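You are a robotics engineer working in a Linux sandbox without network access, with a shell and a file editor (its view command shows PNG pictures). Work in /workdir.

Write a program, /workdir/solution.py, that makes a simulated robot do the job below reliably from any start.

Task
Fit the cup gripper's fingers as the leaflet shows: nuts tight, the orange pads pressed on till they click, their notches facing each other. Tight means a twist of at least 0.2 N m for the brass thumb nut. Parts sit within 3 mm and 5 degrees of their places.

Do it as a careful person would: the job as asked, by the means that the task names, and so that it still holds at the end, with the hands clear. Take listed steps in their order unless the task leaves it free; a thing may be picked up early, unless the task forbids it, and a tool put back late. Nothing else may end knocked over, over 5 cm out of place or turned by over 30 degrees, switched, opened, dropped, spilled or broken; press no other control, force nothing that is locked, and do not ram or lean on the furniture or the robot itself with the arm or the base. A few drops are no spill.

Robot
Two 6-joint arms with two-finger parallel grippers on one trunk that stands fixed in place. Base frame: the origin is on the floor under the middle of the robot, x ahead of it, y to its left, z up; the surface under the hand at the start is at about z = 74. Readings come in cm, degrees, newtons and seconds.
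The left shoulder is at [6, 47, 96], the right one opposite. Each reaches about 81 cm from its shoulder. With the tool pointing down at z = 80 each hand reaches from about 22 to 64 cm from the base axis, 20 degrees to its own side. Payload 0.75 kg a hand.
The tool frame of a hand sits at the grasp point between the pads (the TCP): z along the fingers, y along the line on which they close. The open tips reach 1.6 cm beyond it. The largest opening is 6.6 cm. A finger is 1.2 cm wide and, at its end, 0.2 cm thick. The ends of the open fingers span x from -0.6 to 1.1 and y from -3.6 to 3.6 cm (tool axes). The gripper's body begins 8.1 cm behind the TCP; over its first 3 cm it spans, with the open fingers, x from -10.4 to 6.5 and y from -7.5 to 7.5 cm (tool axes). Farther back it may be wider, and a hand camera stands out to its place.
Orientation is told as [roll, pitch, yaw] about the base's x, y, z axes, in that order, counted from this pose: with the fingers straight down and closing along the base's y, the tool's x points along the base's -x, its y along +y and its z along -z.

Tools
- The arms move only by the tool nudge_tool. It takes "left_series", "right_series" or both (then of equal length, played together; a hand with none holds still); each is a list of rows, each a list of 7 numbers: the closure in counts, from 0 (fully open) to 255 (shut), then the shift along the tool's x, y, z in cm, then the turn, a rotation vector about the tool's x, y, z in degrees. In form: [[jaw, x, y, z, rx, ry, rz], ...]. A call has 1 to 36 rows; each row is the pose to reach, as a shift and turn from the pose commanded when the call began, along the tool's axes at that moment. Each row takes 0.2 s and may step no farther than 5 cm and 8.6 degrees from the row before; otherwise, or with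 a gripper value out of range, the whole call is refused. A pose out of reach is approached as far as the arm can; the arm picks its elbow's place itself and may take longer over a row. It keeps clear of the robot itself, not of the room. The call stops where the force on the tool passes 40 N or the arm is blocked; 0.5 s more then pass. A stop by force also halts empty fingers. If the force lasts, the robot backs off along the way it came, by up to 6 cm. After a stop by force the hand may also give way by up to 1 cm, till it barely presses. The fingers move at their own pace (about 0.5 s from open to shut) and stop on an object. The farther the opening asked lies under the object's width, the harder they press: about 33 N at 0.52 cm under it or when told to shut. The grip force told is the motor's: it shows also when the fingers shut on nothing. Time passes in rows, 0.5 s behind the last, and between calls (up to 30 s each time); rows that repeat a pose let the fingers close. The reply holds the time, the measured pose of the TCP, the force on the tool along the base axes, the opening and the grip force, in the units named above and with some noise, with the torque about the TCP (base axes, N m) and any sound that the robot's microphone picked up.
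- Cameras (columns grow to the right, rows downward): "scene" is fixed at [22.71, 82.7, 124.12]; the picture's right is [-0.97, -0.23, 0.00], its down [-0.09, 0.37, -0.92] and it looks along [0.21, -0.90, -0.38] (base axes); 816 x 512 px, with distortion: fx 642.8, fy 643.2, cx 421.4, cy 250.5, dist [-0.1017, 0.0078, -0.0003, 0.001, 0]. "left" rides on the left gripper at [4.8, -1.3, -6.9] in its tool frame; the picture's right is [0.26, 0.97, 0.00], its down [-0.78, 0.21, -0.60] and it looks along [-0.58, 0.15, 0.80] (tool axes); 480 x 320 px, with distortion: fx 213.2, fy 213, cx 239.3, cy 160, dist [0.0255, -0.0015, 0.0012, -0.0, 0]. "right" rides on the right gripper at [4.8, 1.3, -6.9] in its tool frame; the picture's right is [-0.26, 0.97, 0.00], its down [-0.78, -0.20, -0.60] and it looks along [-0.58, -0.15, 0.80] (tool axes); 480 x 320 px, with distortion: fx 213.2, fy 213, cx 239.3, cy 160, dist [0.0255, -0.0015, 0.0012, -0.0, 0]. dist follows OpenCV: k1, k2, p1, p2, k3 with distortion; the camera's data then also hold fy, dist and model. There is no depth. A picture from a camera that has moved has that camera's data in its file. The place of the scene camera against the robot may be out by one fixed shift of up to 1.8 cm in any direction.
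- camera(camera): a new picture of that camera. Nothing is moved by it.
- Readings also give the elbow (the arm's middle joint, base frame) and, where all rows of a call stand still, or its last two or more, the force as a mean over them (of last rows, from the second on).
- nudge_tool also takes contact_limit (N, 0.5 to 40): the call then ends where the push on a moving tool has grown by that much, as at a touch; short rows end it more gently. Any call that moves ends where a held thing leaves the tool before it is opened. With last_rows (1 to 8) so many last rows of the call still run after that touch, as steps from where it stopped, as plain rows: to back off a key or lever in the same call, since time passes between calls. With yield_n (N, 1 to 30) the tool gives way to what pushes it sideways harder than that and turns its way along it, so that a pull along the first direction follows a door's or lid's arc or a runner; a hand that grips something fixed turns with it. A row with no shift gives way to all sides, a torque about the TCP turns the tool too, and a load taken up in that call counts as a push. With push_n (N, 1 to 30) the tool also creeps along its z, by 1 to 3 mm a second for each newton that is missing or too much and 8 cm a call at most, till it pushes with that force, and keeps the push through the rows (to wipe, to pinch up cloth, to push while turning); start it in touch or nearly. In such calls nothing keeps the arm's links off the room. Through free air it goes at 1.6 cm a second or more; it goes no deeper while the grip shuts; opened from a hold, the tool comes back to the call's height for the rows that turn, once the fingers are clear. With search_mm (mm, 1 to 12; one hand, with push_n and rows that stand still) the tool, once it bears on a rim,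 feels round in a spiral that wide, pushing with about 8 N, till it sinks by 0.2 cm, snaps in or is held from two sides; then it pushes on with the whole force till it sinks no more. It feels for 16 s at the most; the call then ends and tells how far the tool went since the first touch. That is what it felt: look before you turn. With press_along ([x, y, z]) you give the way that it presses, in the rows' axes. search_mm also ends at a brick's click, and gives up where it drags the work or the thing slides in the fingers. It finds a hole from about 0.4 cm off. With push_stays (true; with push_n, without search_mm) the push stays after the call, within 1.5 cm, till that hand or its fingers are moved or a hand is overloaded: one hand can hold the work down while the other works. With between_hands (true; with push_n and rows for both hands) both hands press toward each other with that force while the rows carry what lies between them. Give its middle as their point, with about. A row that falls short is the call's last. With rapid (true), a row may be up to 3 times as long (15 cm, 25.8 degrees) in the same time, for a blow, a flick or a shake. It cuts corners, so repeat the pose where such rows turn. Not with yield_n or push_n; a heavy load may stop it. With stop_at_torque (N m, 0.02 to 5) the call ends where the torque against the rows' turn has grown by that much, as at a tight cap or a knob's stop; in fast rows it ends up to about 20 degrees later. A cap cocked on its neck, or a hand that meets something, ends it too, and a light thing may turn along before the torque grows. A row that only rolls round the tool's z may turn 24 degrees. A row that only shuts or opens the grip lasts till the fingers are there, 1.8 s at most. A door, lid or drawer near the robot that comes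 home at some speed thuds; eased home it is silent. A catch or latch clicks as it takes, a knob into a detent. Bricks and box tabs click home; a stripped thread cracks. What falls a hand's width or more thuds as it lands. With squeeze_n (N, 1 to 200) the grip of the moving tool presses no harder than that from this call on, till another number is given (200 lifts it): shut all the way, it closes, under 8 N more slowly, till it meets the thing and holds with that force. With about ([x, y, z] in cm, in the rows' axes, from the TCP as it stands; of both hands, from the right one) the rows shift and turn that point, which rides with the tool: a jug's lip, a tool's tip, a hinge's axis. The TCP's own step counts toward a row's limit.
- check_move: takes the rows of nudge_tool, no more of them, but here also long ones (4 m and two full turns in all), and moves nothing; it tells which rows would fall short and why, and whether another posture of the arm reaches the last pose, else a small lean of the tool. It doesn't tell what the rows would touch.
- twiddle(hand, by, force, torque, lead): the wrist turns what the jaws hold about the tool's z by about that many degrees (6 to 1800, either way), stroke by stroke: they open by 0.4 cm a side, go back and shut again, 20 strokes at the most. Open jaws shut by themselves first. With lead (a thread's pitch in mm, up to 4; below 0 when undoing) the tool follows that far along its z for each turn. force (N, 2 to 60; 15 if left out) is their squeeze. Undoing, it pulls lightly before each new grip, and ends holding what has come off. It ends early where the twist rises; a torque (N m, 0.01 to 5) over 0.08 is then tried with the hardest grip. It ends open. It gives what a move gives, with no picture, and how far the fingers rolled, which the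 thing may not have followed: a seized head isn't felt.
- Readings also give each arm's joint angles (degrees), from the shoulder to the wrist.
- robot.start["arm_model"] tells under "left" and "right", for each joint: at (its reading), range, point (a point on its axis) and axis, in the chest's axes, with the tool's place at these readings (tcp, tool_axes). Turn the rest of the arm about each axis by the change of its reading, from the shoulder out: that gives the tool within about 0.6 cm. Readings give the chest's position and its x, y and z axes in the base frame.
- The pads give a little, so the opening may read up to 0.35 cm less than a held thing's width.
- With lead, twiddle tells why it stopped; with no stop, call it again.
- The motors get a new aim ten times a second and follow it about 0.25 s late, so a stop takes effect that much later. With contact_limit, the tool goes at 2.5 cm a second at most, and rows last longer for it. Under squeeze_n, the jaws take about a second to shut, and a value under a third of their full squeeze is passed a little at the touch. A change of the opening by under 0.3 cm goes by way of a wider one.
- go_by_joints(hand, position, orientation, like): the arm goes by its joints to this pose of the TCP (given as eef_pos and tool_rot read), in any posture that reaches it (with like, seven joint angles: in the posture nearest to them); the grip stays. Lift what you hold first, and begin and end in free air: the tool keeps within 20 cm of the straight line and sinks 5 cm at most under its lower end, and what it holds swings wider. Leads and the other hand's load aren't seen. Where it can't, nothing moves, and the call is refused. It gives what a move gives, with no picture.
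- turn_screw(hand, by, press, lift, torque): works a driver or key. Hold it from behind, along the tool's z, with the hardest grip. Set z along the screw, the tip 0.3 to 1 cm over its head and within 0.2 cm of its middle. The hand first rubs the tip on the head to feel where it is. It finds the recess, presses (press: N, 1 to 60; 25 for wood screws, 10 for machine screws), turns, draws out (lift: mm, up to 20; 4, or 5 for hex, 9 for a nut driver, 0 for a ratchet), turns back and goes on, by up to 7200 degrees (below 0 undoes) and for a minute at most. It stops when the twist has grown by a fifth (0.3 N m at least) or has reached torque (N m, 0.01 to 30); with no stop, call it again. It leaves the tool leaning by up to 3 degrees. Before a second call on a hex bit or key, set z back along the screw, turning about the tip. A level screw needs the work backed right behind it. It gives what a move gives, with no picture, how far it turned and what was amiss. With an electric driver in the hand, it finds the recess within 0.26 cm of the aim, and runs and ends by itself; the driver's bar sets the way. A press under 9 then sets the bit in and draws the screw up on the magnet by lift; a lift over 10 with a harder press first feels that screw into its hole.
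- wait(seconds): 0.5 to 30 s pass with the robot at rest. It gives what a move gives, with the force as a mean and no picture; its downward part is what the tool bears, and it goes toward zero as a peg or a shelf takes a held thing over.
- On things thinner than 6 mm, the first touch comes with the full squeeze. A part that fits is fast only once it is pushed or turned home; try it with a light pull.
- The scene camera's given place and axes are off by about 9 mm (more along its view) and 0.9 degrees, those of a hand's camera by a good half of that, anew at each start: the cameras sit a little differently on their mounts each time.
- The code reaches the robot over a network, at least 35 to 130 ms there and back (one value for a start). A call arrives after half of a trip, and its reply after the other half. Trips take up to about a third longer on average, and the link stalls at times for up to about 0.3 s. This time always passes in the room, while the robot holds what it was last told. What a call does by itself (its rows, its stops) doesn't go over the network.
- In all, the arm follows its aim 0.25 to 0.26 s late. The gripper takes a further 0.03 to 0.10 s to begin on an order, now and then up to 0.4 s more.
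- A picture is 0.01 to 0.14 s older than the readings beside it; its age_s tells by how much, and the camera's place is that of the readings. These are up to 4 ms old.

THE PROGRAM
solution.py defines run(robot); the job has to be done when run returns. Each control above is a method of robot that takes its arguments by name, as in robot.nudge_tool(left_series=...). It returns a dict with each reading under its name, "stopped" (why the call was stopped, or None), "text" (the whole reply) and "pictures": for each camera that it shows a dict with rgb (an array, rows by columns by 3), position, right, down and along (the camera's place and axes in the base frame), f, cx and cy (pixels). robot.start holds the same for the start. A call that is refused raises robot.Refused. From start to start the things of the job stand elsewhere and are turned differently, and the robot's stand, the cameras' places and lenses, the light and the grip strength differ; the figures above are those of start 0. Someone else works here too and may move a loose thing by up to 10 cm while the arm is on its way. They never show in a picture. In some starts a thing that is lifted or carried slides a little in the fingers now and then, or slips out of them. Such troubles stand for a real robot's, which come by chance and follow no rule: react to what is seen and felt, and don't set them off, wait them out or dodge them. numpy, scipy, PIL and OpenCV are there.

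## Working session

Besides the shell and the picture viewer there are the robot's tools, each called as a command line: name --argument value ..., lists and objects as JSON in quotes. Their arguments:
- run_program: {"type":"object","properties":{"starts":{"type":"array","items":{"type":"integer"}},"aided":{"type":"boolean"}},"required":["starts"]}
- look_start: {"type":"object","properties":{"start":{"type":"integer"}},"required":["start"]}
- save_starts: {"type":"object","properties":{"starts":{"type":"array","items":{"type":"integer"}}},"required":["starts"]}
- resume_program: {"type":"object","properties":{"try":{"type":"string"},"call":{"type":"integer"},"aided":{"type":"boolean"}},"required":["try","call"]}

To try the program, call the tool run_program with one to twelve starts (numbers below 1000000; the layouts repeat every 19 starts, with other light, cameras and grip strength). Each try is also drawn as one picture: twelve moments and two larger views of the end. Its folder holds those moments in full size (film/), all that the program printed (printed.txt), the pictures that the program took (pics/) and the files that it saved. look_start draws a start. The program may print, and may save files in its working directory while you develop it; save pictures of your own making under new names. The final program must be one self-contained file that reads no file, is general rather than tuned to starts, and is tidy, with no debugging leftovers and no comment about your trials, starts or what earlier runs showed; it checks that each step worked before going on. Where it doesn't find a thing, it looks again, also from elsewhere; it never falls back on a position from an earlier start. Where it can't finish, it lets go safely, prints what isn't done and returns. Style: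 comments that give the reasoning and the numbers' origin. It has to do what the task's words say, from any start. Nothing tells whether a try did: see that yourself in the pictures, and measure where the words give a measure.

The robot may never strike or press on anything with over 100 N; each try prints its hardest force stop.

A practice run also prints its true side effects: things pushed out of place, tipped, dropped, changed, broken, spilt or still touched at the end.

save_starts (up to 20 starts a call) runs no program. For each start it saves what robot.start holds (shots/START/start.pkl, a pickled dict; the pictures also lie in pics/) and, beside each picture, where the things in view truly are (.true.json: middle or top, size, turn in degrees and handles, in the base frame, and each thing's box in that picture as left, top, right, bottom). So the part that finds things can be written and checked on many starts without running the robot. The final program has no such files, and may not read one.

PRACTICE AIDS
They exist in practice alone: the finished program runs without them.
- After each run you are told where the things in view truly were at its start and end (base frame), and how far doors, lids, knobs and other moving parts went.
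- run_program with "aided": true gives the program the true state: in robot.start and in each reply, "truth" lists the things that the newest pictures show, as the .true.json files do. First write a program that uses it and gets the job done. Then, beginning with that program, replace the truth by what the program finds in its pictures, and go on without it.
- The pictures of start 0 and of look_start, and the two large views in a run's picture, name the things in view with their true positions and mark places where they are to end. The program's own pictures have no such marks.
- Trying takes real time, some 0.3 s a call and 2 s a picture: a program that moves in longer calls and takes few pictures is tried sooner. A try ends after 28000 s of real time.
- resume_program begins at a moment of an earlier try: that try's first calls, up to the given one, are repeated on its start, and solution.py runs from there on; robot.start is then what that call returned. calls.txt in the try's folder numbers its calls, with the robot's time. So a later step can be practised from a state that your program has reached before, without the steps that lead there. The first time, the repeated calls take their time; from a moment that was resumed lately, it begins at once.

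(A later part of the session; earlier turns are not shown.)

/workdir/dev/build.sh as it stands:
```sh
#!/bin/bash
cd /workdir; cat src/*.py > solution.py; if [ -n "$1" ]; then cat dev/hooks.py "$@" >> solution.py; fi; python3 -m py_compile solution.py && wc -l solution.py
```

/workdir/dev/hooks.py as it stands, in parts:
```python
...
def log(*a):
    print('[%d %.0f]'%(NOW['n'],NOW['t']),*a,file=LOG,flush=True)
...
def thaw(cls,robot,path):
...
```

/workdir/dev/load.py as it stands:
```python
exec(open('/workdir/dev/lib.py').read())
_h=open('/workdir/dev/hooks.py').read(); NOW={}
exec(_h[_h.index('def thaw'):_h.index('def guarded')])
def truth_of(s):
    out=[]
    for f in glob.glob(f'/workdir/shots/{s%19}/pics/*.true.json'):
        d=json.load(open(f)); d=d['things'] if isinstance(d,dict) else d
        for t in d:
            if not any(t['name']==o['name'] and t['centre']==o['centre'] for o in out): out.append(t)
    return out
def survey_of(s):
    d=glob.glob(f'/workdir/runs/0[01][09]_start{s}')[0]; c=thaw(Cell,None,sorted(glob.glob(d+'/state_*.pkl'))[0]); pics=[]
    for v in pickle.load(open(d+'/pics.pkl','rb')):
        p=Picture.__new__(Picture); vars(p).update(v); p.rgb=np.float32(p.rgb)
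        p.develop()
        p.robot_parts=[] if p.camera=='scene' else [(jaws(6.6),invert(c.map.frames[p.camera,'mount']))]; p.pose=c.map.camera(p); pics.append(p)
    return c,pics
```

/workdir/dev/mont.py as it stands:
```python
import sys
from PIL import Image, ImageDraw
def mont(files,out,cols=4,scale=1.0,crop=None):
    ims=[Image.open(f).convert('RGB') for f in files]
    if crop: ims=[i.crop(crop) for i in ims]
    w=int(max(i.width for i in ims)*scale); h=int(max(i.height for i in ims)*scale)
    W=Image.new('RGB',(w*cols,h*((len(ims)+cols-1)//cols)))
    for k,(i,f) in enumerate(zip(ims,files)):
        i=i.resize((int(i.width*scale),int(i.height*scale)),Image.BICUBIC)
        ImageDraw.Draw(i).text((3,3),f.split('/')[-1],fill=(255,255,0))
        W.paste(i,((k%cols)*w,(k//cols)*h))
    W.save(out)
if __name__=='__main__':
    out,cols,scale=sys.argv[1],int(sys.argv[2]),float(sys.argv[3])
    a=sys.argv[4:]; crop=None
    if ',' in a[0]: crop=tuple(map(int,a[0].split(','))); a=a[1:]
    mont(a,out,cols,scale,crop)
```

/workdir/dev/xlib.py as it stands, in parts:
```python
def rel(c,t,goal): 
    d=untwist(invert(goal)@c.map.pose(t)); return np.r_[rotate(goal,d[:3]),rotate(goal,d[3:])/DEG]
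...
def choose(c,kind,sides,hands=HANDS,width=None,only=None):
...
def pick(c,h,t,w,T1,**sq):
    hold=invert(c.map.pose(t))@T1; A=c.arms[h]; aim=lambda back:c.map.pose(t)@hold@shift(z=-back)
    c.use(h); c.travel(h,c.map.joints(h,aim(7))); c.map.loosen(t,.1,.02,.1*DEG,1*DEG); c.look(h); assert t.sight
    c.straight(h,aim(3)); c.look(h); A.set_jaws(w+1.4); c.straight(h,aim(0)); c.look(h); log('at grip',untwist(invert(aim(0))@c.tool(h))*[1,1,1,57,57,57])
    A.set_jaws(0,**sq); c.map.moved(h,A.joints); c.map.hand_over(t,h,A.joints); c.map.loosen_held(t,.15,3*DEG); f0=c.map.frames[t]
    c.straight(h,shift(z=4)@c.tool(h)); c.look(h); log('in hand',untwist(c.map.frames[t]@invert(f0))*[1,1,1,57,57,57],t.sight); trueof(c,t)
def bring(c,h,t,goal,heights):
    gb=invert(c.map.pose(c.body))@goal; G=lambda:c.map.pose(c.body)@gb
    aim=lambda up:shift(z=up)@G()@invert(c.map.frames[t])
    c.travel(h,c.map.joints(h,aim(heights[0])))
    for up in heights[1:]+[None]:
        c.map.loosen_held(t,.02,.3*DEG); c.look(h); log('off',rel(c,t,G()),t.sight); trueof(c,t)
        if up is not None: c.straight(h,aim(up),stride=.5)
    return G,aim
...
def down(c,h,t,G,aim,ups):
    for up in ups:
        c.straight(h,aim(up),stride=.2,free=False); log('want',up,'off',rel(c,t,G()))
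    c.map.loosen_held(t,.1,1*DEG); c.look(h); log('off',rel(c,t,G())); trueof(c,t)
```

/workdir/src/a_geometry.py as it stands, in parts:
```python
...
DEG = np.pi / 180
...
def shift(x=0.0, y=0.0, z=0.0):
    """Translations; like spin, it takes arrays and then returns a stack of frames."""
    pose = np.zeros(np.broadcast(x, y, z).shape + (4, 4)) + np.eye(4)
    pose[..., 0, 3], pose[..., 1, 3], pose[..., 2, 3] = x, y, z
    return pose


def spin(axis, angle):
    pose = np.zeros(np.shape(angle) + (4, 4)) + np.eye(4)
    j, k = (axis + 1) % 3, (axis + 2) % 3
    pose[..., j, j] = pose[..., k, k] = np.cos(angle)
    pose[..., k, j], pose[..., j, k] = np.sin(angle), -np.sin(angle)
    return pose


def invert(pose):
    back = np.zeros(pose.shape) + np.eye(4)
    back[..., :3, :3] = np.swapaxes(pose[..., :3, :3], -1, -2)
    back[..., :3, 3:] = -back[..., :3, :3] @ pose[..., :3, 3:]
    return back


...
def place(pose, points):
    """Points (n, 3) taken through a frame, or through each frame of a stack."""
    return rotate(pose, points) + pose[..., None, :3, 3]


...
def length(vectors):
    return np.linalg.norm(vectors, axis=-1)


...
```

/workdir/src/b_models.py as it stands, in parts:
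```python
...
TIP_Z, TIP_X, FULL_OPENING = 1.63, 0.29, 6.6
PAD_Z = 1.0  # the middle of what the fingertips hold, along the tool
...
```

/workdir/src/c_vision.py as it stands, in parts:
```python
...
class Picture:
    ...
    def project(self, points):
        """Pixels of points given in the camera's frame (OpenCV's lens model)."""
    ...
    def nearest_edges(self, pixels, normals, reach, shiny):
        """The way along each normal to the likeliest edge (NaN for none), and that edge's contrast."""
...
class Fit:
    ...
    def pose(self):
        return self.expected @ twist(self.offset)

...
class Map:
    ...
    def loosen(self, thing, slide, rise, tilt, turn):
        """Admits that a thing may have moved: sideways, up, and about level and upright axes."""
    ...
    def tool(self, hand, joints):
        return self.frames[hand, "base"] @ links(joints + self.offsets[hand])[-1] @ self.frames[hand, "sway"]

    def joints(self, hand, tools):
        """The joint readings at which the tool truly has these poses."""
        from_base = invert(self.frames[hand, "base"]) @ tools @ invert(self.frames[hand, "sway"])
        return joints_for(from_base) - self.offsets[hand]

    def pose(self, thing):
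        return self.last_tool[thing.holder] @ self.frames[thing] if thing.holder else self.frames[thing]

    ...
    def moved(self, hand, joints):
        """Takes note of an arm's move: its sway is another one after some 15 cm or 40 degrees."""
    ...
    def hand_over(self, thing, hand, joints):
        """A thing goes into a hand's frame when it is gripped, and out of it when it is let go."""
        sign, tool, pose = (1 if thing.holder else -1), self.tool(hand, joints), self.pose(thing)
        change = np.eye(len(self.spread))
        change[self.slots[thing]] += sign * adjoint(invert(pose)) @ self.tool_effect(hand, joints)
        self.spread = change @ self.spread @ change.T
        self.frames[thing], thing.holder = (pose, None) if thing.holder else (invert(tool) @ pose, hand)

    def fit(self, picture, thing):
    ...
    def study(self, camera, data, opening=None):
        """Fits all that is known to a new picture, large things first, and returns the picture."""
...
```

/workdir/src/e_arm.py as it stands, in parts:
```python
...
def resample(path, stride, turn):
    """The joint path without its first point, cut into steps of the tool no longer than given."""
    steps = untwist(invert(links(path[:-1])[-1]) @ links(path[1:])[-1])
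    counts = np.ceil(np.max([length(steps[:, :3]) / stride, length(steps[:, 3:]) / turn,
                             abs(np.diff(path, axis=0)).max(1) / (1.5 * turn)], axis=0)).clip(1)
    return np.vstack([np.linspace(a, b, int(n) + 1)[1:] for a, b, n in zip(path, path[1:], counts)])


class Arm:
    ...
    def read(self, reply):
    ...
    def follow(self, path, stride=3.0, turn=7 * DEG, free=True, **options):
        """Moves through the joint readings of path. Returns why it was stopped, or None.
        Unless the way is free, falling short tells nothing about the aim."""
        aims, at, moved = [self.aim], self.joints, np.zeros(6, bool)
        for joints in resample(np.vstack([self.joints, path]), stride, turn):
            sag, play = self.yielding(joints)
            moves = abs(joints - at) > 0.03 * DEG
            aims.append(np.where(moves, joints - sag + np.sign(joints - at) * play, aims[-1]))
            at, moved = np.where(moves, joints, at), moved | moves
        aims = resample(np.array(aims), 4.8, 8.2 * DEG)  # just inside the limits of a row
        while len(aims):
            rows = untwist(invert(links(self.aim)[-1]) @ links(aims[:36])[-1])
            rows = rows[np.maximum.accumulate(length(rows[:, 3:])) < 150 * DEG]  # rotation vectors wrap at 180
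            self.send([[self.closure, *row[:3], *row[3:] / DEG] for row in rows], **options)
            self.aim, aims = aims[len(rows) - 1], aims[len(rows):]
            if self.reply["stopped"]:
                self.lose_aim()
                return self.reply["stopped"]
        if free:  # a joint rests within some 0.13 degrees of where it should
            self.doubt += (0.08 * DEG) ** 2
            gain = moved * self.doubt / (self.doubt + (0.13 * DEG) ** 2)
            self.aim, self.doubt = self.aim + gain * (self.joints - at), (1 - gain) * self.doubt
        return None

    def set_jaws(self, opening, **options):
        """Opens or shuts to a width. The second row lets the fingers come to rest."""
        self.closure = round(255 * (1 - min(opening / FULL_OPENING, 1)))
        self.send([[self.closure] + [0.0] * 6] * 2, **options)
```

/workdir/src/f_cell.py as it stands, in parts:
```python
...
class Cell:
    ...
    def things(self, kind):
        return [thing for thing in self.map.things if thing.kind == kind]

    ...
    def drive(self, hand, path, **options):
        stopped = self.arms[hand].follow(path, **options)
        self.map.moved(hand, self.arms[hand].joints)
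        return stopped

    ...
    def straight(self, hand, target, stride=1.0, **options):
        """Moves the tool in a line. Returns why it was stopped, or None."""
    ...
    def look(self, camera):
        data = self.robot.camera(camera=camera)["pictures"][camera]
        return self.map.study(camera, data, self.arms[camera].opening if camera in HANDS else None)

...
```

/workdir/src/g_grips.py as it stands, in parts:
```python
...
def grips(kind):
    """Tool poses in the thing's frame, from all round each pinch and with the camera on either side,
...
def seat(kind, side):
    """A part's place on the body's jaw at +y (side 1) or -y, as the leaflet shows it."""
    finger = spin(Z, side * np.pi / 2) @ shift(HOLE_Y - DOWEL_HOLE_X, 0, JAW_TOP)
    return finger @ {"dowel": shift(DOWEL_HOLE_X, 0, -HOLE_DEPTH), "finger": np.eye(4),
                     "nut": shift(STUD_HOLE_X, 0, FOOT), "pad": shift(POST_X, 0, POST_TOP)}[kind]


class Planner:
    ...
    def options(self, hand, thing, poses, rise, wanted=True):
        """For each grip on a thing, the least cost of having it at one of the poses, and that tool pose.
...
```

```bash
cd /workdir; python3 - <<'EOF'
import re
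s=open('src/e_arm.py').read()
s=s.replace("""        aims = resample(np.array(aims), 4.8, 8.2 * DEG)  # just inside the limits of a row
""","""        aims = resample(np.array(aims), 4.8, 8.2 * DEG * (3 if options.get("rapid") else 1))  # just inside the limits of a row
""")
open('src/e_arm.py','w').write(s)
EOF
cat > dev/x4.py <<'EOF'
@guarded
def run(robot):
    c=thaw(Cell,robot,'/workdir/runs/012_start13/state_112.pkl')
    G_=grips('nut')[0]; only=G_[:,2,2]<-.999
    h,t,sd,w,T1,goal=choose(c,'nut',(1,),only=only); pick(c,h,t,w,T1)
    G,aim=bring(c,h,t,goal,[5.5,2.6,2.6])
    down(c,h,t,G,aim,(1.8,1.2,0.7))
    A=c.arms[h]; S=lambda:c.map.pose(c.body)@seat('nut',1)
    c.straight(h,c.tool(h),free=False)
    A.set_jaws(3.7); c.map.moved(h,A.joints); c.map.hand_over(t,h,A.joints); c.map.loosen(t,.05,.5,1*DEG,1*DEG); c.look(h)
    def nut():
        c.map.loosen(t,.02,.1,0,0); c.look(h); tr=[x for x in NOW['truth'] if 'nut' in x['name'] and x['centre'][2]>80]; log('NUT',[(x['centre'],x['yaw']) for x in tr], rel(c,t,S())[:3])
    nut(); up=.86
    T=lambda b,up,lean=0:S()@shift(z=up+1.0)@spin(Z,b)@spin(Y,np.pi-lean)@shift(-TIP_X,0,-PAD_Z)
    cur=invert(S())@c.tool(h); b=np.arctan2(-cur[1,0],-cur[0,0])
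    def back(b,to=-150):
        n=A.joints[5]-to*DEG; c.drive(h,c.map.joints(h,T(b+np.linspace(0,n,int(abs(n)/(20*DEG))+2)[1:],up)),turn=22*DEG,rapid=True); return b+n
    for k in range(8):
        b=back(b); A.set_jaws(0); th=np.linspace(0,300*DEG,21)[1:]
        c.drive(h,c.map.joints(h,T(b-th,up-th/2/np.pi*.125)),free=False,turn=16*DEG,rapid=True); b-=300*DEG; up-=.125*300/360
        A.set_jaws(3.7); nut()
    b=back(b,-60); A.set_jaws(0); nut()
    th=np.linspace(0,60*DEG,9)[1:]; c.drive(h,c.map.joints(h,T(b-th,up)),free=False,turn=8*DEG); b-=60*DEG; nut()
    for k in range(12):
        b-=5*DEG; c.drive(h,c.map.joints(h,T(b,up))[None],free=False); log('roll',A.joints[5]/DEG,'lag',(A.aim-A.joints)[5]/DEG); nut()
        if A.opening<1: break
    A.set_jaws(3.7); nut()
    for tq in (.15,.25,.35,.45):
        b=back(b,-60); A.set_jaws(0); th=np.linspace(0,40*DEG,11)[1:]
        st=c.drive(h,c.map.joints(h,T(b-th,up)),free=False,stop_at_torque=tq); log('roll',A.joints[5]/DEG); A.set_jaws(3.7); nut()
        cur=invert(S())@c.tool(h); b=np.arctan2(-cur[1,0],-cur[0,0]); c.straight(h,T(b,up))
    for tq in (.3,.6):
        A.read(robot.twiddle(hand=h,by=60,force=15,lead=1.25,torque=tq)); log(A.reply['text'][-300:]); nut()
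EOF
dev/build.sh dev/xlib.py dev/x4.py
```

```text
1366 solution.py
```

resume_program --try "012_start13" --call 112 --aided true

```text
start 13: the program ran to its end; ended at 407 s after 132 calls; force stops 0; side effects: none; picture: runs/016_start13/film.png
truly, at the start (base frame, cm): steel dowel middle [54.0, 15.4, 76.2], turned 136.0 degrees; gripper finger middle [40.6, -33.0, 78.0], turned 147.0 degrees; steel dowel middle [26.0, 7.0, 76.2], turned -50.0 degrees; gripper finger middle [34.8, 9.3, 78.0], turned -156.0 degrees; brass thumb nut middle [34.5, -20.9, 74.8], turned -19.0 degrees; finger pad middle [35.6, -13.1, 75.5], turned -124.0 degrees; brass thumb nut middle [24.4, 11.8, 74.8], turned 88.0 degrees; finger pad middle [30.6, 25.3, 75.5], turned 7.0 degrees; dowel block middle [41.8, 19.5, 75.1], turned -90.0 degrees; leaflet middle [67.7, -12.7, 87.3], turned -95.0 degrees
truly, at the end (base frame, cm): steel dowel middle [45.3, 4.2, 84.6], turned 136.0 degrees; gripper finger middle [45.4, -9.7, 88.0], turned -90.0 degrees; steel dowel middle [45.3, -8.2, 84.6], turned -80.0 degrees; gripper finger middle [34.8, 9.3, 78.0], turned -156.0 degrees; brass thumb nut middle [55.5, -29.2, 75.4], turned 177.0 degrees; finger pad middle [35.6, -13.1, 75.5], turned -124.0 degrees; brass thumb nut middle [24.4, 11.8, 74.8], turned 88.0 degrees; finger pad middle [30.6, 25.3, 75.5], turned 7.0 degrees; leaflet middle [67.7, -12.7, 87.3], turned -95.0 degrees; dowel block middle [41.8, 19.5, 75.1], turned -90.0 degrees; red coupler middle [44.4, 51.5, 74.9], turned 0.0 degrees
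```

```bash
cd /workdir; cut -c1-250 runs/016_start13/log.txt | grep -v "pic right\|w 3.[67]" | sed -n '32,175p' | sed 's/nudge r//' | tail -85
```

```text
[140 249]     10 {'rapid': True} [45.31, -14.1, 88.24] F [-0.6, -2.4, 2.8] M [-0.01, -0.09, 0.24] w 0.71 33.1
[141 250]     1 {'rapid': True} [45.17, -13.99, 88.23] F [2.9, 1.7, 2.6] M [-0.06, 0.14, 0.29] w 0.72 33.4
[143 251] NUT [] [-0.05 -0.05  0.63]
[147 258]     2  [45.12, -13.51, 87.98] F [4.2, 4.7, -0.3] M [-0.11, 0.1, -0.04] w 0.72 33.0
[148 260]     9 {'rapid': True} [45.48, -13.15, 87.96] F [-4.6, -3.8, 0.4] M [-0.06, 0.07, 0.25] w 0.74 32.8
[149 263]     10 {'rapid': True} [45.3, -14.02, 87.96] F [2.2, -0.2, 1.6] M [0.02, 0.02, 0.27] w 0.75 32.9
[150 263]     1 {'rapid': True} [45.18, -13.92, 87.95] F [2.6, 0.9, 1.7] M [0.01, 0.07, 0.29] w 0.73 32.9
[152 265] NUT [] [-0.01  0.01 -1.08]
[156 272]     2  [45.13, -13.5, 87.87] F [7.3, 6.2, 0.3] M [-0.21, 0.25, -0.08] w 0.72 33.7
[157 274]     9 {'rapid': True} [45.46, -13.21, 87.87] F [-7.5, -5.5, 1.3] M [0.02, 0.09, 0.24] w 0.74 33.2
[158 277]     10 {'rapid': True} [45.3, -13.94, 87.83] F [6.5, 3.6, 2.1] M [-0.14, 0.13, 0.25] w 0.74 32.7
[159 278]     1 {'rapid': True} [45.19, -13.88, 87.85] F [4.0, 2.3, -0.5] M [-0.05, 0.0, 0.26] w 0.71 33.2
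[161 279] NUT [] [-0.01  0.01 -1.08]
[165 285]     2  [45.1, -13.5, 87.72] F [4.3, 4.2, 0.8] M [-0.04, 0.12, 0.01] w 0.72 33.0
[166 288]     9 {'rapid': True} [45.51, -13.18, 87.7] F [-5.1, -2.5, 0.7] M [-0.01, 0.12, 0.23] w 0.73 33.0
[167 291]     10 {'rapid': True} [45.31, -14.09, 87.66] F [2.0, 0.7, 1.8] M [-0.08, 0.09, 0.28] w 0.74 32.9
[168 291]     1 {'rapid': True} [45.17, -13.99, 87.68] F [-0.4, -0.1, 0.6] M [0.06, -0.04, 0.3] w 0.75 33.1
[170 293] NUT [] [-0.01  0.01 -1.08]
[174 299]     2  [45.07, -13.51, 87.62] F [6.4, 5.8, -0.3] M [-0.2, 0.21, 0.0] w 0.74 33.3
[175 302]     9 {'rapid': True} [45.47, -13.21, 87.58] F [-6.0, -4.1, 1.4] M [0.03, 0.01, 0.21] w 0.75 32.9
[176 304]     10 {'rapid': True} [45.3, -14.07, 87.6] F [-0.2, -1.7, 0.9] M [0.0, -0.1, 0.24] w 0.75 32.9
[177 305]     1 {'rapid': True} [45.17, -13.94, 87.61] F [2.6, 0.3, 1.9] M [0.01, -0.08, 0.27] w 0.71 33.3
[179 306] NUT [] [-0.01  0.01 -1.08]
[183 313]     2  [45.09, -13.51, 87.45] F [5.4, 4.9, -0.1] M [-0.19, 0.17, 0.01] w 0.68 33.2
[184 316]     9 {'rapid': True} [45.5, -13.19, 87.43] F [-8.7, -5.1, 1.1] M [0.09, -0.06, 0.25] w 0.69 33.0
[185 318]     10 {'rapid': True} [45.31, -14.1, 87.43] F [3.7, 2.3, -0.2] M [0.03, -0.14, 0.27] w 0.76 32.7
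[186 319]     1 {'rapid': True} [45.17, -14.01, 87.44] F [3.8, 3.0, 0.6] M [-0.06, 0.07, 0.28] w 0.74 32.8
[188 320] NUT [] [-0.01 -0.01 -0.96]
[192 327]     2  [45.17, -13.52, 87.47] F [6.1, 6.1, 0.3] M [-0.22, 0.22, -0.01] w 0.73 32.7
[193 329]     9 {'rapid': True} [45.48, -13.19, 87.46] F [-4.4, -4.7, 0.7] M [-0.01, 0.07, 0.19] w 0.72 33.1
[194 332]     10 {'rapid': True} [45.32, -14.17, 87.44] F [1.4, -0.9, 2.1] M [-0.06, 0.04, 0.27] w 0.72 33.2
[195 333]     1 {'rapid': True} [45.16, -14.04, 87.45] F [-0.3, -1.1, 2.5] M [0.0, 0.0, 0.24] w 0.75 33.1
[197 334] NUT [] [-0.01 -0.01 -0.96]
[201 341]     2  [45.15, -13.5, 87.34] F [5.3, 5.8, -0.6] M [-0.11, 0.15, 0.0] w 0.71 33.2
[202 344]     9 {'rapid': True} [45.51, -13.15, 87.32] F [-6.4, -5.8, 1.7] M [0.01, -0.01, 0.22] w 0.73 33.2
[203 346]     10 {'rapid': True} [45.32, -14.12, 87.29] F [4.4, 1.5, 1.7] M [-0.1, 0.15, 0.24] w 0.73 32.9
[204 347]     1 {'rapid': True} [45.18, -13.99, 87.27] F [1.6, -0.1, -0.1] M [-0.02, 0.03, 0.26] w 0.73 33.1
[206 348] NUT [] [-0.01 -0.01 -0.96]
[209 353]     2  [45.28, -13.19, 87.16] F [4.0, 3.9, 0.3] M [0.1, 0.19, -0.02] w 0.72 33.0
[210 353] NUT [] [-0.   -0.01 -0.96]
[211 356]     9  [45.55, -13.23, 87.14] F [0.3, -0.3, 1.0] M [-0.04, 0.1, 0.31] w 0.72 33.3
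[212 356] NUT [] [-0.   -0.01 -0.96]
[213 358]     1  [45.56, -13.27, 87.14] F [9.1, 6.6, -0.3] M [-0.06, 0.11, 0.27] w 0.73 32.9
[213 358] roll 5.0 lag 0.9362396575847495
[214 358] NUT [] [-0.   -0.01 -0.96]
[216 359] NUT [] [-0.   -0.01 -0.96]
[218 362]     2  [45.26, -13.26, 87.18] F [4.1, 3.2, -0.4] M [0.12, 0.09, 0.01] w 0.73 33.1
[219 363]     10 {'stop_at_torque': 0.15} [45.28, -13.24, 87.17] F [2.7, 1.6, 2.9] M [-0.15, 0.03, -0.16] w 0.74 33.2 stopped in row 3 (right hand): the torque grew by the amount asked; the commanded pose is now the measured one
[219 363] roll -57.9
[221 364] NUT [] [-0.   -0.01 -0.96]
[224 368]     2  [45.33, -13.32, 86.96] F [-2.4, -2.8, 2.6] M [-0.01, -0.13, -0.04] w 0.72 32.6
[225 372]     10 {'stop_at_torque': 0.25} [45.44, -13.24, 86.97] F [-2.9, -2.0, 0.6] M [-0.08, -0.06, 0.3] w 0.73 33.3
[225 372] roll -20.5
[227 373] NUT [] [-0.   -0.01 -0.96]
[230 377]     2  [45.28, -13.22, 87.26] F [5.8, 4.6, 0.3] M [-0.1, 0.27, -0.1] w 0.74 32.8
[231 380]     10 {'stop_at_torque': 0.35} [45.5, -13.14, 87.27] F [-5.8, -5.0, 1.5] M [0.02, -0.08, 0.27] w 0.72 33.5
[231 380] roll -21.4
[233 382] NUT [] [-0.   -0.01 -0.96]
[236 385]     2  [45.28, -13.26, 87.18] F [7.2, 5.9, -0.5] M [-0.14, 0.31, -0.04] w 0.73 32.6
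[237 389]     10 {'stop_at_torque': 0.45} [45.48, -13.15, 87.19] F [-4.2, -3.2, 0.4] M [0.06, -0.09, 0.28] w 0.76 33.2
[237 389] roll -20.6
[239 390] NUT [] [-0.   -0.   -0.96]
[241 400]    twidd r 0 {'by': 60, 'force': 15, 'lead': 1.25, 'torque': 0.3} [45.3, -13.44, 87.26] F [1.2, 1.7, -1.0] M [0.04, -0.05, 0.03] w 1.43 0.1 fingers rolled: 60.0 strokes: 1
[241 400] nt: [0.04, -0.05, 0.03]
right_grip_width: 1.43
right_grasp_force: 0.1
right_joint angles: [39.2, 38.9, 0.0, 67.4, 3.4, 75.4, 38.8]
right_elbow: [24.05, -32.19, 115.21]
chest position: [-0.01, -0.0, 95.99]
chest axes: [[1.0, 0.0, 0.0], [0.0, 1.0, 0.0], [0.0, 0.0, 1.0]]
fingers rolled: 60.0
strokes: 1
[242 400] NUT [] [-0.   -0.   -0.97]
[243 407]    twidd r 0 {'by': 60, 'force': 15, 'lead': 1.25, 'torque': 0.6} [45.3, -13.39, 87.33] F [2.0, 2.4, -0.9] M [0.01, 0.03, 0.04] w 1.43 0.1 fingers rolled: 60.0 strokes: 1
[243 407] ent: [0.01, 0.03, 0.04]
right_grip_width: 1.43
right_grasp_force: 0.1
right_joint angles: [39.2, 38.8, 0.0, 67.5, 3.5, 75.3, 98.9]
right_elbow: [24.28, -32.03, 115.57]
chest position: [-0.01, -0.0, 95.99]
chest axes: [[1.0, 0.0, 0.0], [0.0, 1.0, 0.0], [0.0, 0.0, 1.0]]
fingers rolled: 60.0
strokes: 1
[244 407] NUT [] [-0.   -0.01 -0.97]
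[244 407] real 177 s cpu 21 s
```

```bash
cd /workdir; cut -c1-250 runs/016_start13/log.txt | sed -n '12,44p' | sed 's/nudge r//'; ls runs/016_start13/*.jpg | head -12; python3 dev/mont.py /tmp/p.png 2 0.75 $(ls runs/016_start13/fit_*.jpg | sed -n '6,9p')
```

```text
[122 224]   pic right bo:99/0.71/0.5/1.1 fi:15/0.95/0.3/1.3 pa:62/1.00/0.3/1.1 nu:97/0.62/2.8/2.0
[122 224] in hand [-0.14  0.03  0.02  0.52 -4.03  0.02] True
[122 224]     est nut [ 35.14 -21.16  78.66] true [34.4, -20.9, 78.8] -19.0 0
[123 228]     14  [45.56, -13.12, 93.06] F [-2.5, -1.0, 0.9] M [0.0, 0.07, 0.04] w 2.57 32.6
[124 228]   pic right bo:374/0.78/0.8/1.5 le:53/1.00/5.6/0.3 bl:18/0.73/0.4/0.2 fi:94/0.94/0.2/0.4 fi:121/0.72/0.4/1.9 nu:98/0.59/0.7/0.6
[124 228] off [ 0.23  0.24  5.75  0.5  -1.46 -0.31] True
[124 228]     est nut [ 46.13 -13.12  91.65] true [45.4, -12.9, 91.7] -54.0 3
[125 230]     7  [45.28, -13.31, 89.62] F [0.2, 0.5, -0.1] M [-0.01, 0.01, -0.04] w 2.57 33.1
[126 230]   pic right bo:349/0.75/0.5/1.2 le:49/1.00/5.0/0.1 fi:60/0.97/0.3/0.8 fi:84/0.92/0.4/0.3 nu:97/0.65/0.6/0.4
[126 230] off [-0.09 -0.03  2.28 -0.42  0.28  0.19] True
[126 230]     est nut [ 45.84 -13.38  88.18] true [45.0, -13.1, 88.3] -54.0 5
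[127 232]     1  [45.29, -13.27, 89.65] F [6.0, 4.8, -0.8] M [0.0, -0.02, 0.04] w 2.57 32.8
[128 232]   pic right bo:358/0.73/0.2/1.2 le:47/1.00/5.0/0.1 fi:60/0.96/0.2/0.6 fi:90/0.95/0.3/0.6 nu:98/0.63/0.5/0.3
[128 232] off [-0.07  0.03  2.34 -0.3  -0.04 -0.17] True
[128 232]     est nut [ 45.86 -13.32  88.24] true [45.1, -13.1, 88.4] -54.0 5
[129 233]     3  [45.28, -13.31, 89.07] F [0.2, 0.1, 3.4] M [-0.05, -0.01, -0.03] w 2.57 33.1
[129 233] want 1.8 off [-0.1   0.05  1.75 -0.09 -0.1   0.28]
[130 235]     3  [45.31, -13.28, 88.99] F [2.3, 1.4, 10.9] M [-0.12, 0.0, 0.09] w 2.53 33.0
[130 235] want 1.2 off [-0.07  0.09  1.67  0.26 -0.19  0.16]
[131 236]     5  [45.33, -13.26, 88.94] F [0.3, 1.4, 15.5] M [-0.14, 0.03, 0.07] w 2.53 33.2
[131 236] want 0.7 off [-0.05  0.11  1.62  0.33 -0.27  0.15]
[132 236]   pic right bo:356/0.72/0.3/1.2 le:49/1.00/5.1/0.0 fi:52/0.98/0.2/0.4 fi:83/0.81/0.3/0.4 nu:99/0.69/1.8/0.8
[132 236] off [-0.09  0.03  1.56  0.61 -0.82  0.12]
[132 236]     est nut [ 45.82 -13.33  87.46] true [45.0, -13.1, 87.7] -58.0 1
[133 238]     1  [45.34, -13.26, 88.91] F [0.2, 0.5, 13.6] M [-0.1, 0.05, 0.05] w 2.52 33.2
[134 239]     2  [45.37, -13.38, 88.02] F [-1.0, -0.6, 1.3] M [0.03, 0.0, 0.02] w 3.74 0.0
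[135 239]   pic right bo:295/0.73/0.4/0.7 le:65/1.00/5.0/0.1 fi:28/1.00/0.3/0.4 fi:85/0.61/0.3/0.5 nu:114/0.27/4.0/6.1
[136 239]   pic right bo:295/0.72/0.2/0.5 le:64/1.00/5.0/0.0 fi:28/1.00/0.2/0.3 fi:84/0.63/0.2/0.4 nu:114/0.36/4.1/5.9
[136 239] NUT [([44.1, -13.5, 86.5], -69.0)] [-0.05 -0.04  0.63]
[137 242]     8 {'rapid': True} [45.19, -13.52, 88.26] F [5.6, 5.9, -0.6] M [-0.03, 0.03, -0.06] w 3.74 0.0 heard: thud
[138 244]     2  [45.16, -13.48, 88.26] F [3.9, 4.5, 0.2] M [0.07, -0.11, 0.04] w 0.71 33.1
[139 246]     9 {'rapid': True} [45.46, -13.23, 88.27] F [-8.8, -7.4, 3.9] M [-0.02, -0.09, 0.23] w 0.71 33.1
[140 249]     10 {'rapid': True} [45.31, -14.1, 88.24] F [-0.6, -2.4, 2.8] M [-0.01, -0.09, 0.24] w 0.71 33.1
runs/016_start13/fit_114_right.jpg
runs/016_start13/fit_116_right.jpg
runs/016_start13/fit_119_right.jpg
runs/016_start13/fit_122_right.jpg
runs/016_start13/fit_124_right.jpg
runs/016_start13/fit_126_right.jpg
runs/016_start13/fit_128_right.jpg
runs/016_start13/fit_132_right.jpg
runs/016_start13/fit_135_right.jpg
runs/016_start13/fit_136_right.jpg
runs/016_start13/fit_143_right.jpg
runs/016_start13/fit_152_right.jpg
```

View /tmp/p.png

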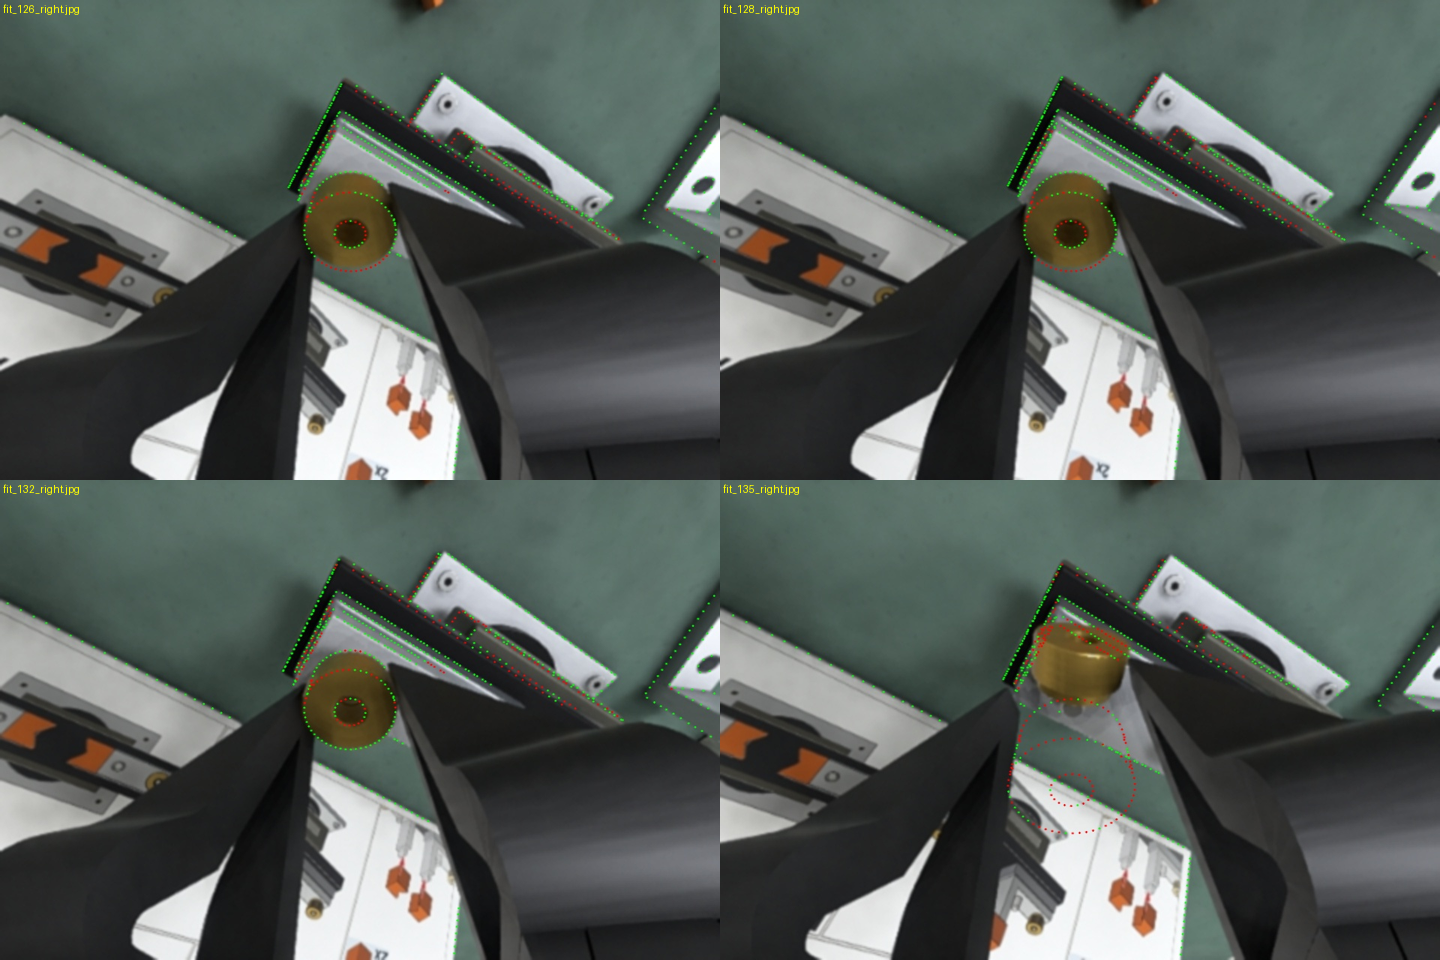

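```bash
cd /workdir; ls runs/016_start13/pics | head -24 | tr '\n' ' '; ls runs/015_start13/pics/*png | sed -n '17,24p'; ls runs/012_start13/pics/*png | tr '\n' ' ' | sed 's/runs.012_start13.pics.//g'
```

```text
136_right.json 136_right.png 139_right.json 139_right.png 141_right.json 141_right.png 144_right.json 144_right.png 147_right.json 147_right.png 150_right.json 150_right.png 152_right.json 152_right.png 154_right.json 154_right.png 158_right.json 158_right.png 161_right.json 161_right.png 162_right.json 162_right.png 170_right.json 170_right.png runs/015_start13/pics/218_right.png
runs/015_start13/pics/228_right.png
runs/015_start13/pics/238_right.png
runs/015_start13/pics/247_right.png
runs/015_start13/pics/252_right.png
runs/015_start13/pics/254_right.png
runs/015_start13/pics/257_right.png
runs/015_start13/pics/260_right.png
000_left.png 000_right.png 000_scene.png 004_left.png 007_left.png 009_left.png 011_left.png 014_left.png 018_left.png 021_left.png 025_left.png 029_right.png 032_right.png 034_right.png 037_right.png 039_right.png 042_right.png 045_right.png 047_right.png 050_right.png 054_right.png 056_right.png 059_right.png 061_right.png 063_right.png 067_right.png 071_right.png 075_left.png 077_left.png 081_left.png 084_left.png 087_left.png 089_left.png 091_left.png 093_left.png 097_left.png 101_left.png 105_right.png 107_right.png 110_right.png 114_right.png 116_right.png 118_right.png 121_right.png 123_right.png 129_right.png 134_right.png 
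```

```bash
cd /workdir; python3 dev/mont.py /tmp/p.png 4 3 170,90,290,200 runs/016_start13/pics/{139,141,144,150,158}_right.png runs/015_start13/pics/{161,247,254}_right.png; python3 dev/mont.py /tmp/q.png 3 1 runs/016_start13/pics/{147,170}_right.png runs/012_start13/pics/{071,101,129,134}_*t.png
```

```text
Traceback (most recent call last):
  File "/workdir/dev/mont.py", line 17, in <module>
    mont(a,out,cols,scale,crop)
    ~~~~^^^^^^^^^^^^^^^^^^^^^^^
  File "/workdir/dev/mont.py", line 4, in mont
    ims=[Image.open(f).convert('RGB') for f in files]
         ~~~~~~~~~~^^^
FileNotFoundError: [Errno 2] No such file or directory: 'runs/015_start13/pics/161_right.png'
```

View /tmp/p.png

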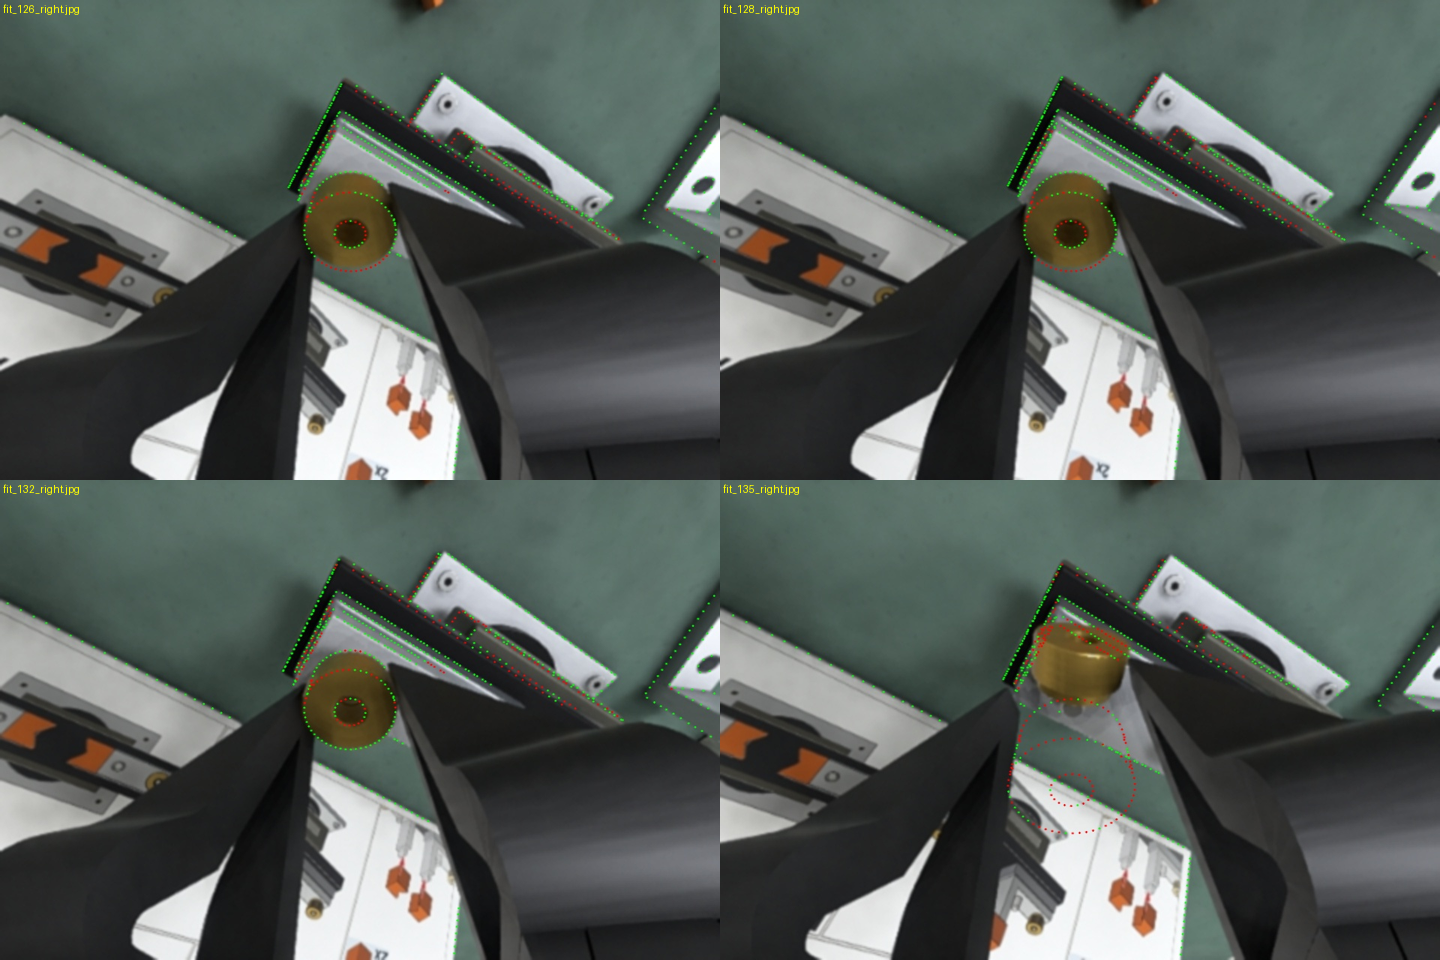

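View /tmp/q.png

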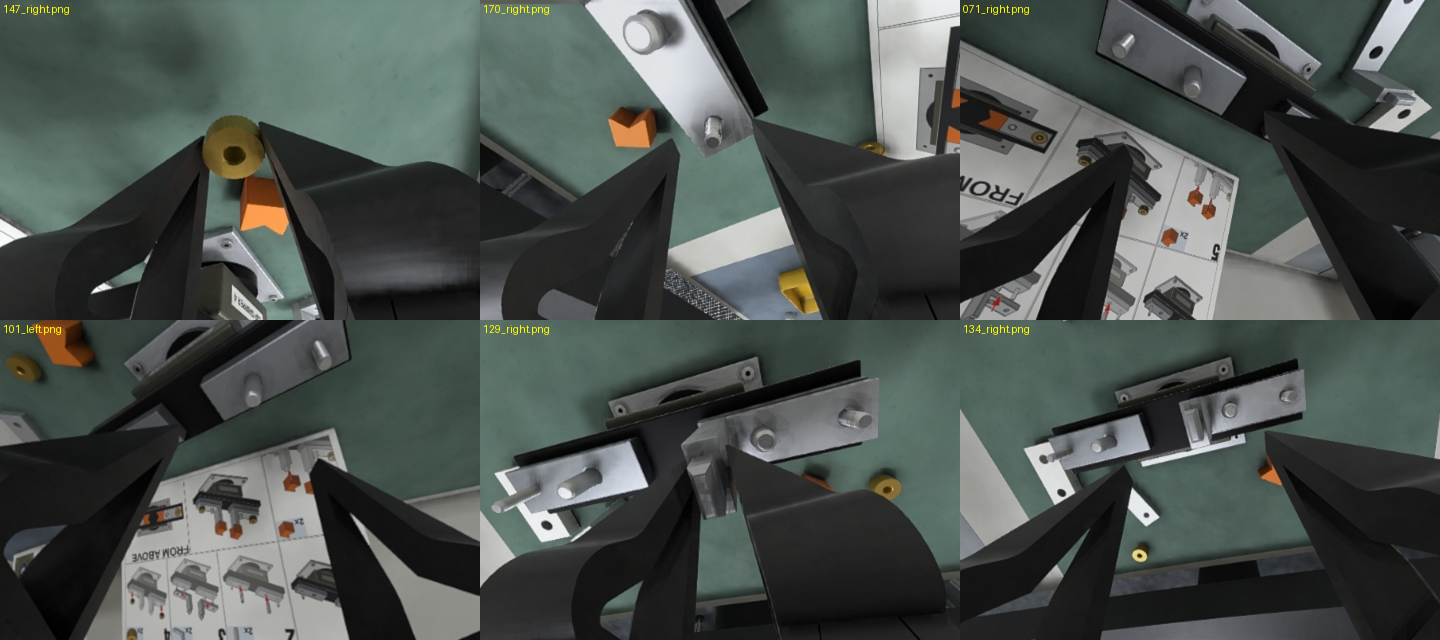

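```bash
cd /workdir; python3 dev/mont.py /tmp/p.png 4 3 170,85,290,195 runs/016_start13/pics/{141,144,147,150,158,170}_right.png runs/015_start13/pics/{247,252}_right.png
```

```text
(no output)
```

View /tmp/p.png

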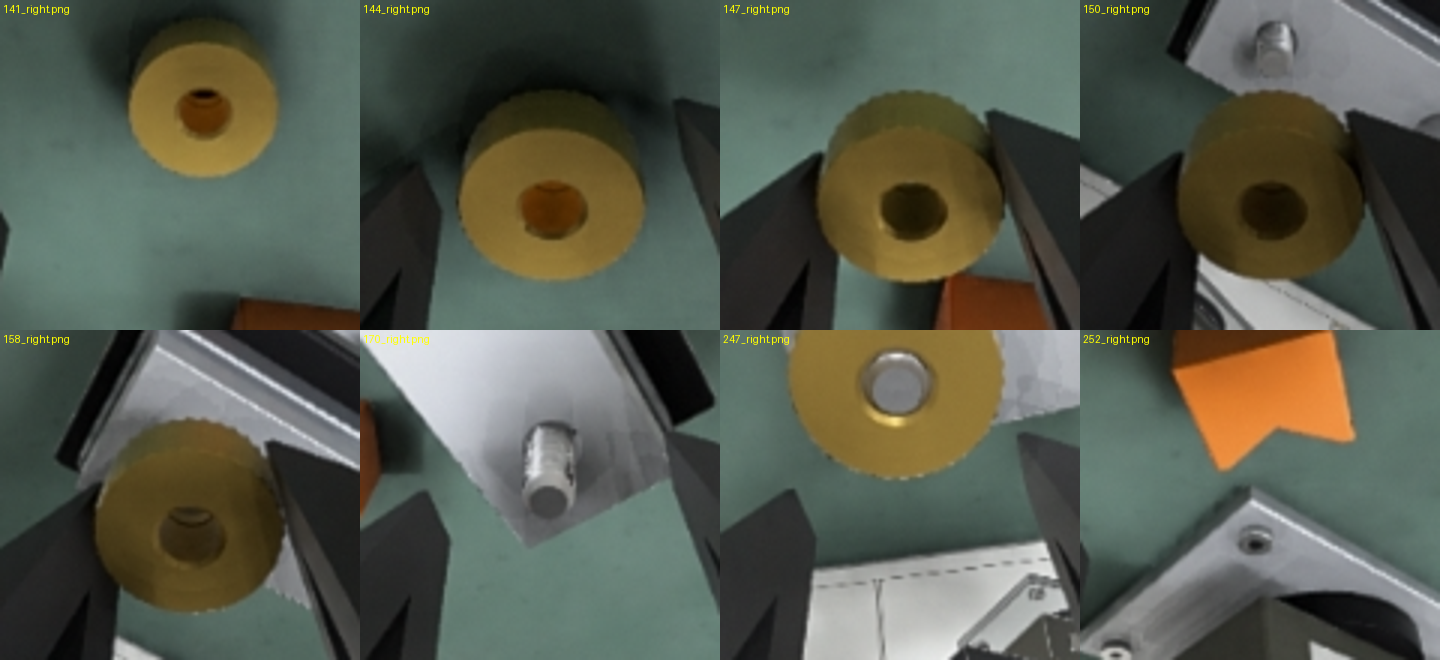

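```bash
cd /workdir; cat > dev/t_nut.py <<'EOF'
exec(open('/workdir/dev/load.py').read())
from PIL import Image
from scipy.optimize import least_squares
def data(f):
    d=json.load(open(f[:-3]+'json')); d['rgb']=np.array(Image.open(f).convert('RGB')); return d
c=thaw(Cell,None,'/workdir/runs/012_start13/state_112.pkl'); t=min(c.things('nut'),key=lambda t:c.map.pose(t)[1,3])
for n,op in((136,6.6),(139,6.6),(141,6.6),(144,4.0)):
    p=c.map.study('right',data(f'/workdir/runs/016_start13/pics/{n}_right.png'),op)
    f=c.map.fit(p,t); 
    if f.count<20: continue
    gaps,con=p.nearest_edges(f.pixels,f.normals,3.0,False); r=length(f.points[:,:2]); sc=213/f.pose[2,3]
    cen=p.project(place(f.pose,f.points*[0,0,1])); out=np.sign(((f.pixels-cen)*f.normals).sum(1))
    print(n,'match',f.match,'tilt',c.map.pose(t)[:2,2]/DEG,c.map.pose(t)[:3,3])
    for i in np.unique(f.ids):
        k=f.ids==i; print('  r %.2f z %.2f'%(r[k].mean(),f.points[k,2].mean()),(gaps*out/sc)[k].round(2)[::max(1,k.sum()//16)])
EOF
python3 dev/t_nut.py
```

```text
139 match 0.8569760879289903 tilt [-0.06 -0.05] [ 35.1  -21.29  73.98]
  r 1.31 z 0.00 [-0.01 -0.09 -0.22 -0.06 -0.08 -0.07 -0.06 -0.05 -0.08 -0.08 -0.11 -0.11 -0.07 -0.08 -0.2  -0.16  0.02]
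  r 1.31 z 1.60 [ 0.    0.   -0.   -0.01 -0.    0.    0.    0.01 -0.    0.02  0.01  0.01  0.03  0.    0.01  0.02  0.01  0.01 -0.01]
  r 0.44 z 1.60 [-0.01  0.02  0.03  0.02  0.04  0.05  0.05  0.05  0.02  0.01  0.04 -0.03 -0.05]
  r 1.31 z 0.98 [-0.02  0.02]
  r 1.31 z 1.09 [-0.  0.]
141 match 0.8257719945535766 tilt [-0.06 -0.07] [ 35.1  -21.29  73.98]
  r 1.31 z 0.00 [ 0.05 -0.   -0.03 -0.01 -0.08 -0.1  -0.11 -0.12  0.04  0.03  0.13 -0.14 -0.14  0.09  0.02  0.06 -0.11 -0.09 -0.06 -0.04 -0.01  0.01  0.03]
  r 1.31 z 1.60 [-0.    0.    0.01 -0.    0.01  0.    0.01  0.05  0.01  0.   -0.    0.    0.   -0.    0.02  0.01]
  r 0.44 z 1.60 [-0.05  0.04  0.05  0.05  0.05 -0.02  0.04  0.06  0.06  0.05  0.03  0.05  0.05  0.06  0.06 -0.05]
  r 1.31 z 0.70 [-0.02  0.    0.03]
  r 1.31 z 0.74 [0.   0.   0.02 0.01]
144 match 0.6780219190982368 tilt [-0.08 -0.07] [ 35.09 -21.3   73.97]
  r 1.31 z 0.00 [ 0.07  0.02  0.01 -0.04 -0.07 -0.09 -0.13 -0.13  0.03 -0.01  0.04  0.08  0.07   nan   nan  0.12  0.01  0.   -0.13 -0.1  -0.09 -0.07 -0.04  0.    0.04  0.07]
  r 1.31 z 1.60 [ 0.   -0.   -0.01 -0.01 -0.   -0.    0.    0.02 -0.    0.03  0.02  0.01  0.02  0.01  0.01  0.01 -0.    0.  ]
  r 0.44 z 1.60 [ 0.02  0.05  0.04  0.05  0.05  0.04  0.06  0.06  0.08  0.09  0.08  0.08  0.06 -0.04  0.05  0.06  0.08 -0.03 -0.04]
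  r 1.31 z 0.82 [ 0.02  0.04 -0.11 -0.05 -0.02 -0.  ]
  r 1.31 z 0.83 [0.04 0.06 0.05 0.02 0.01]
```

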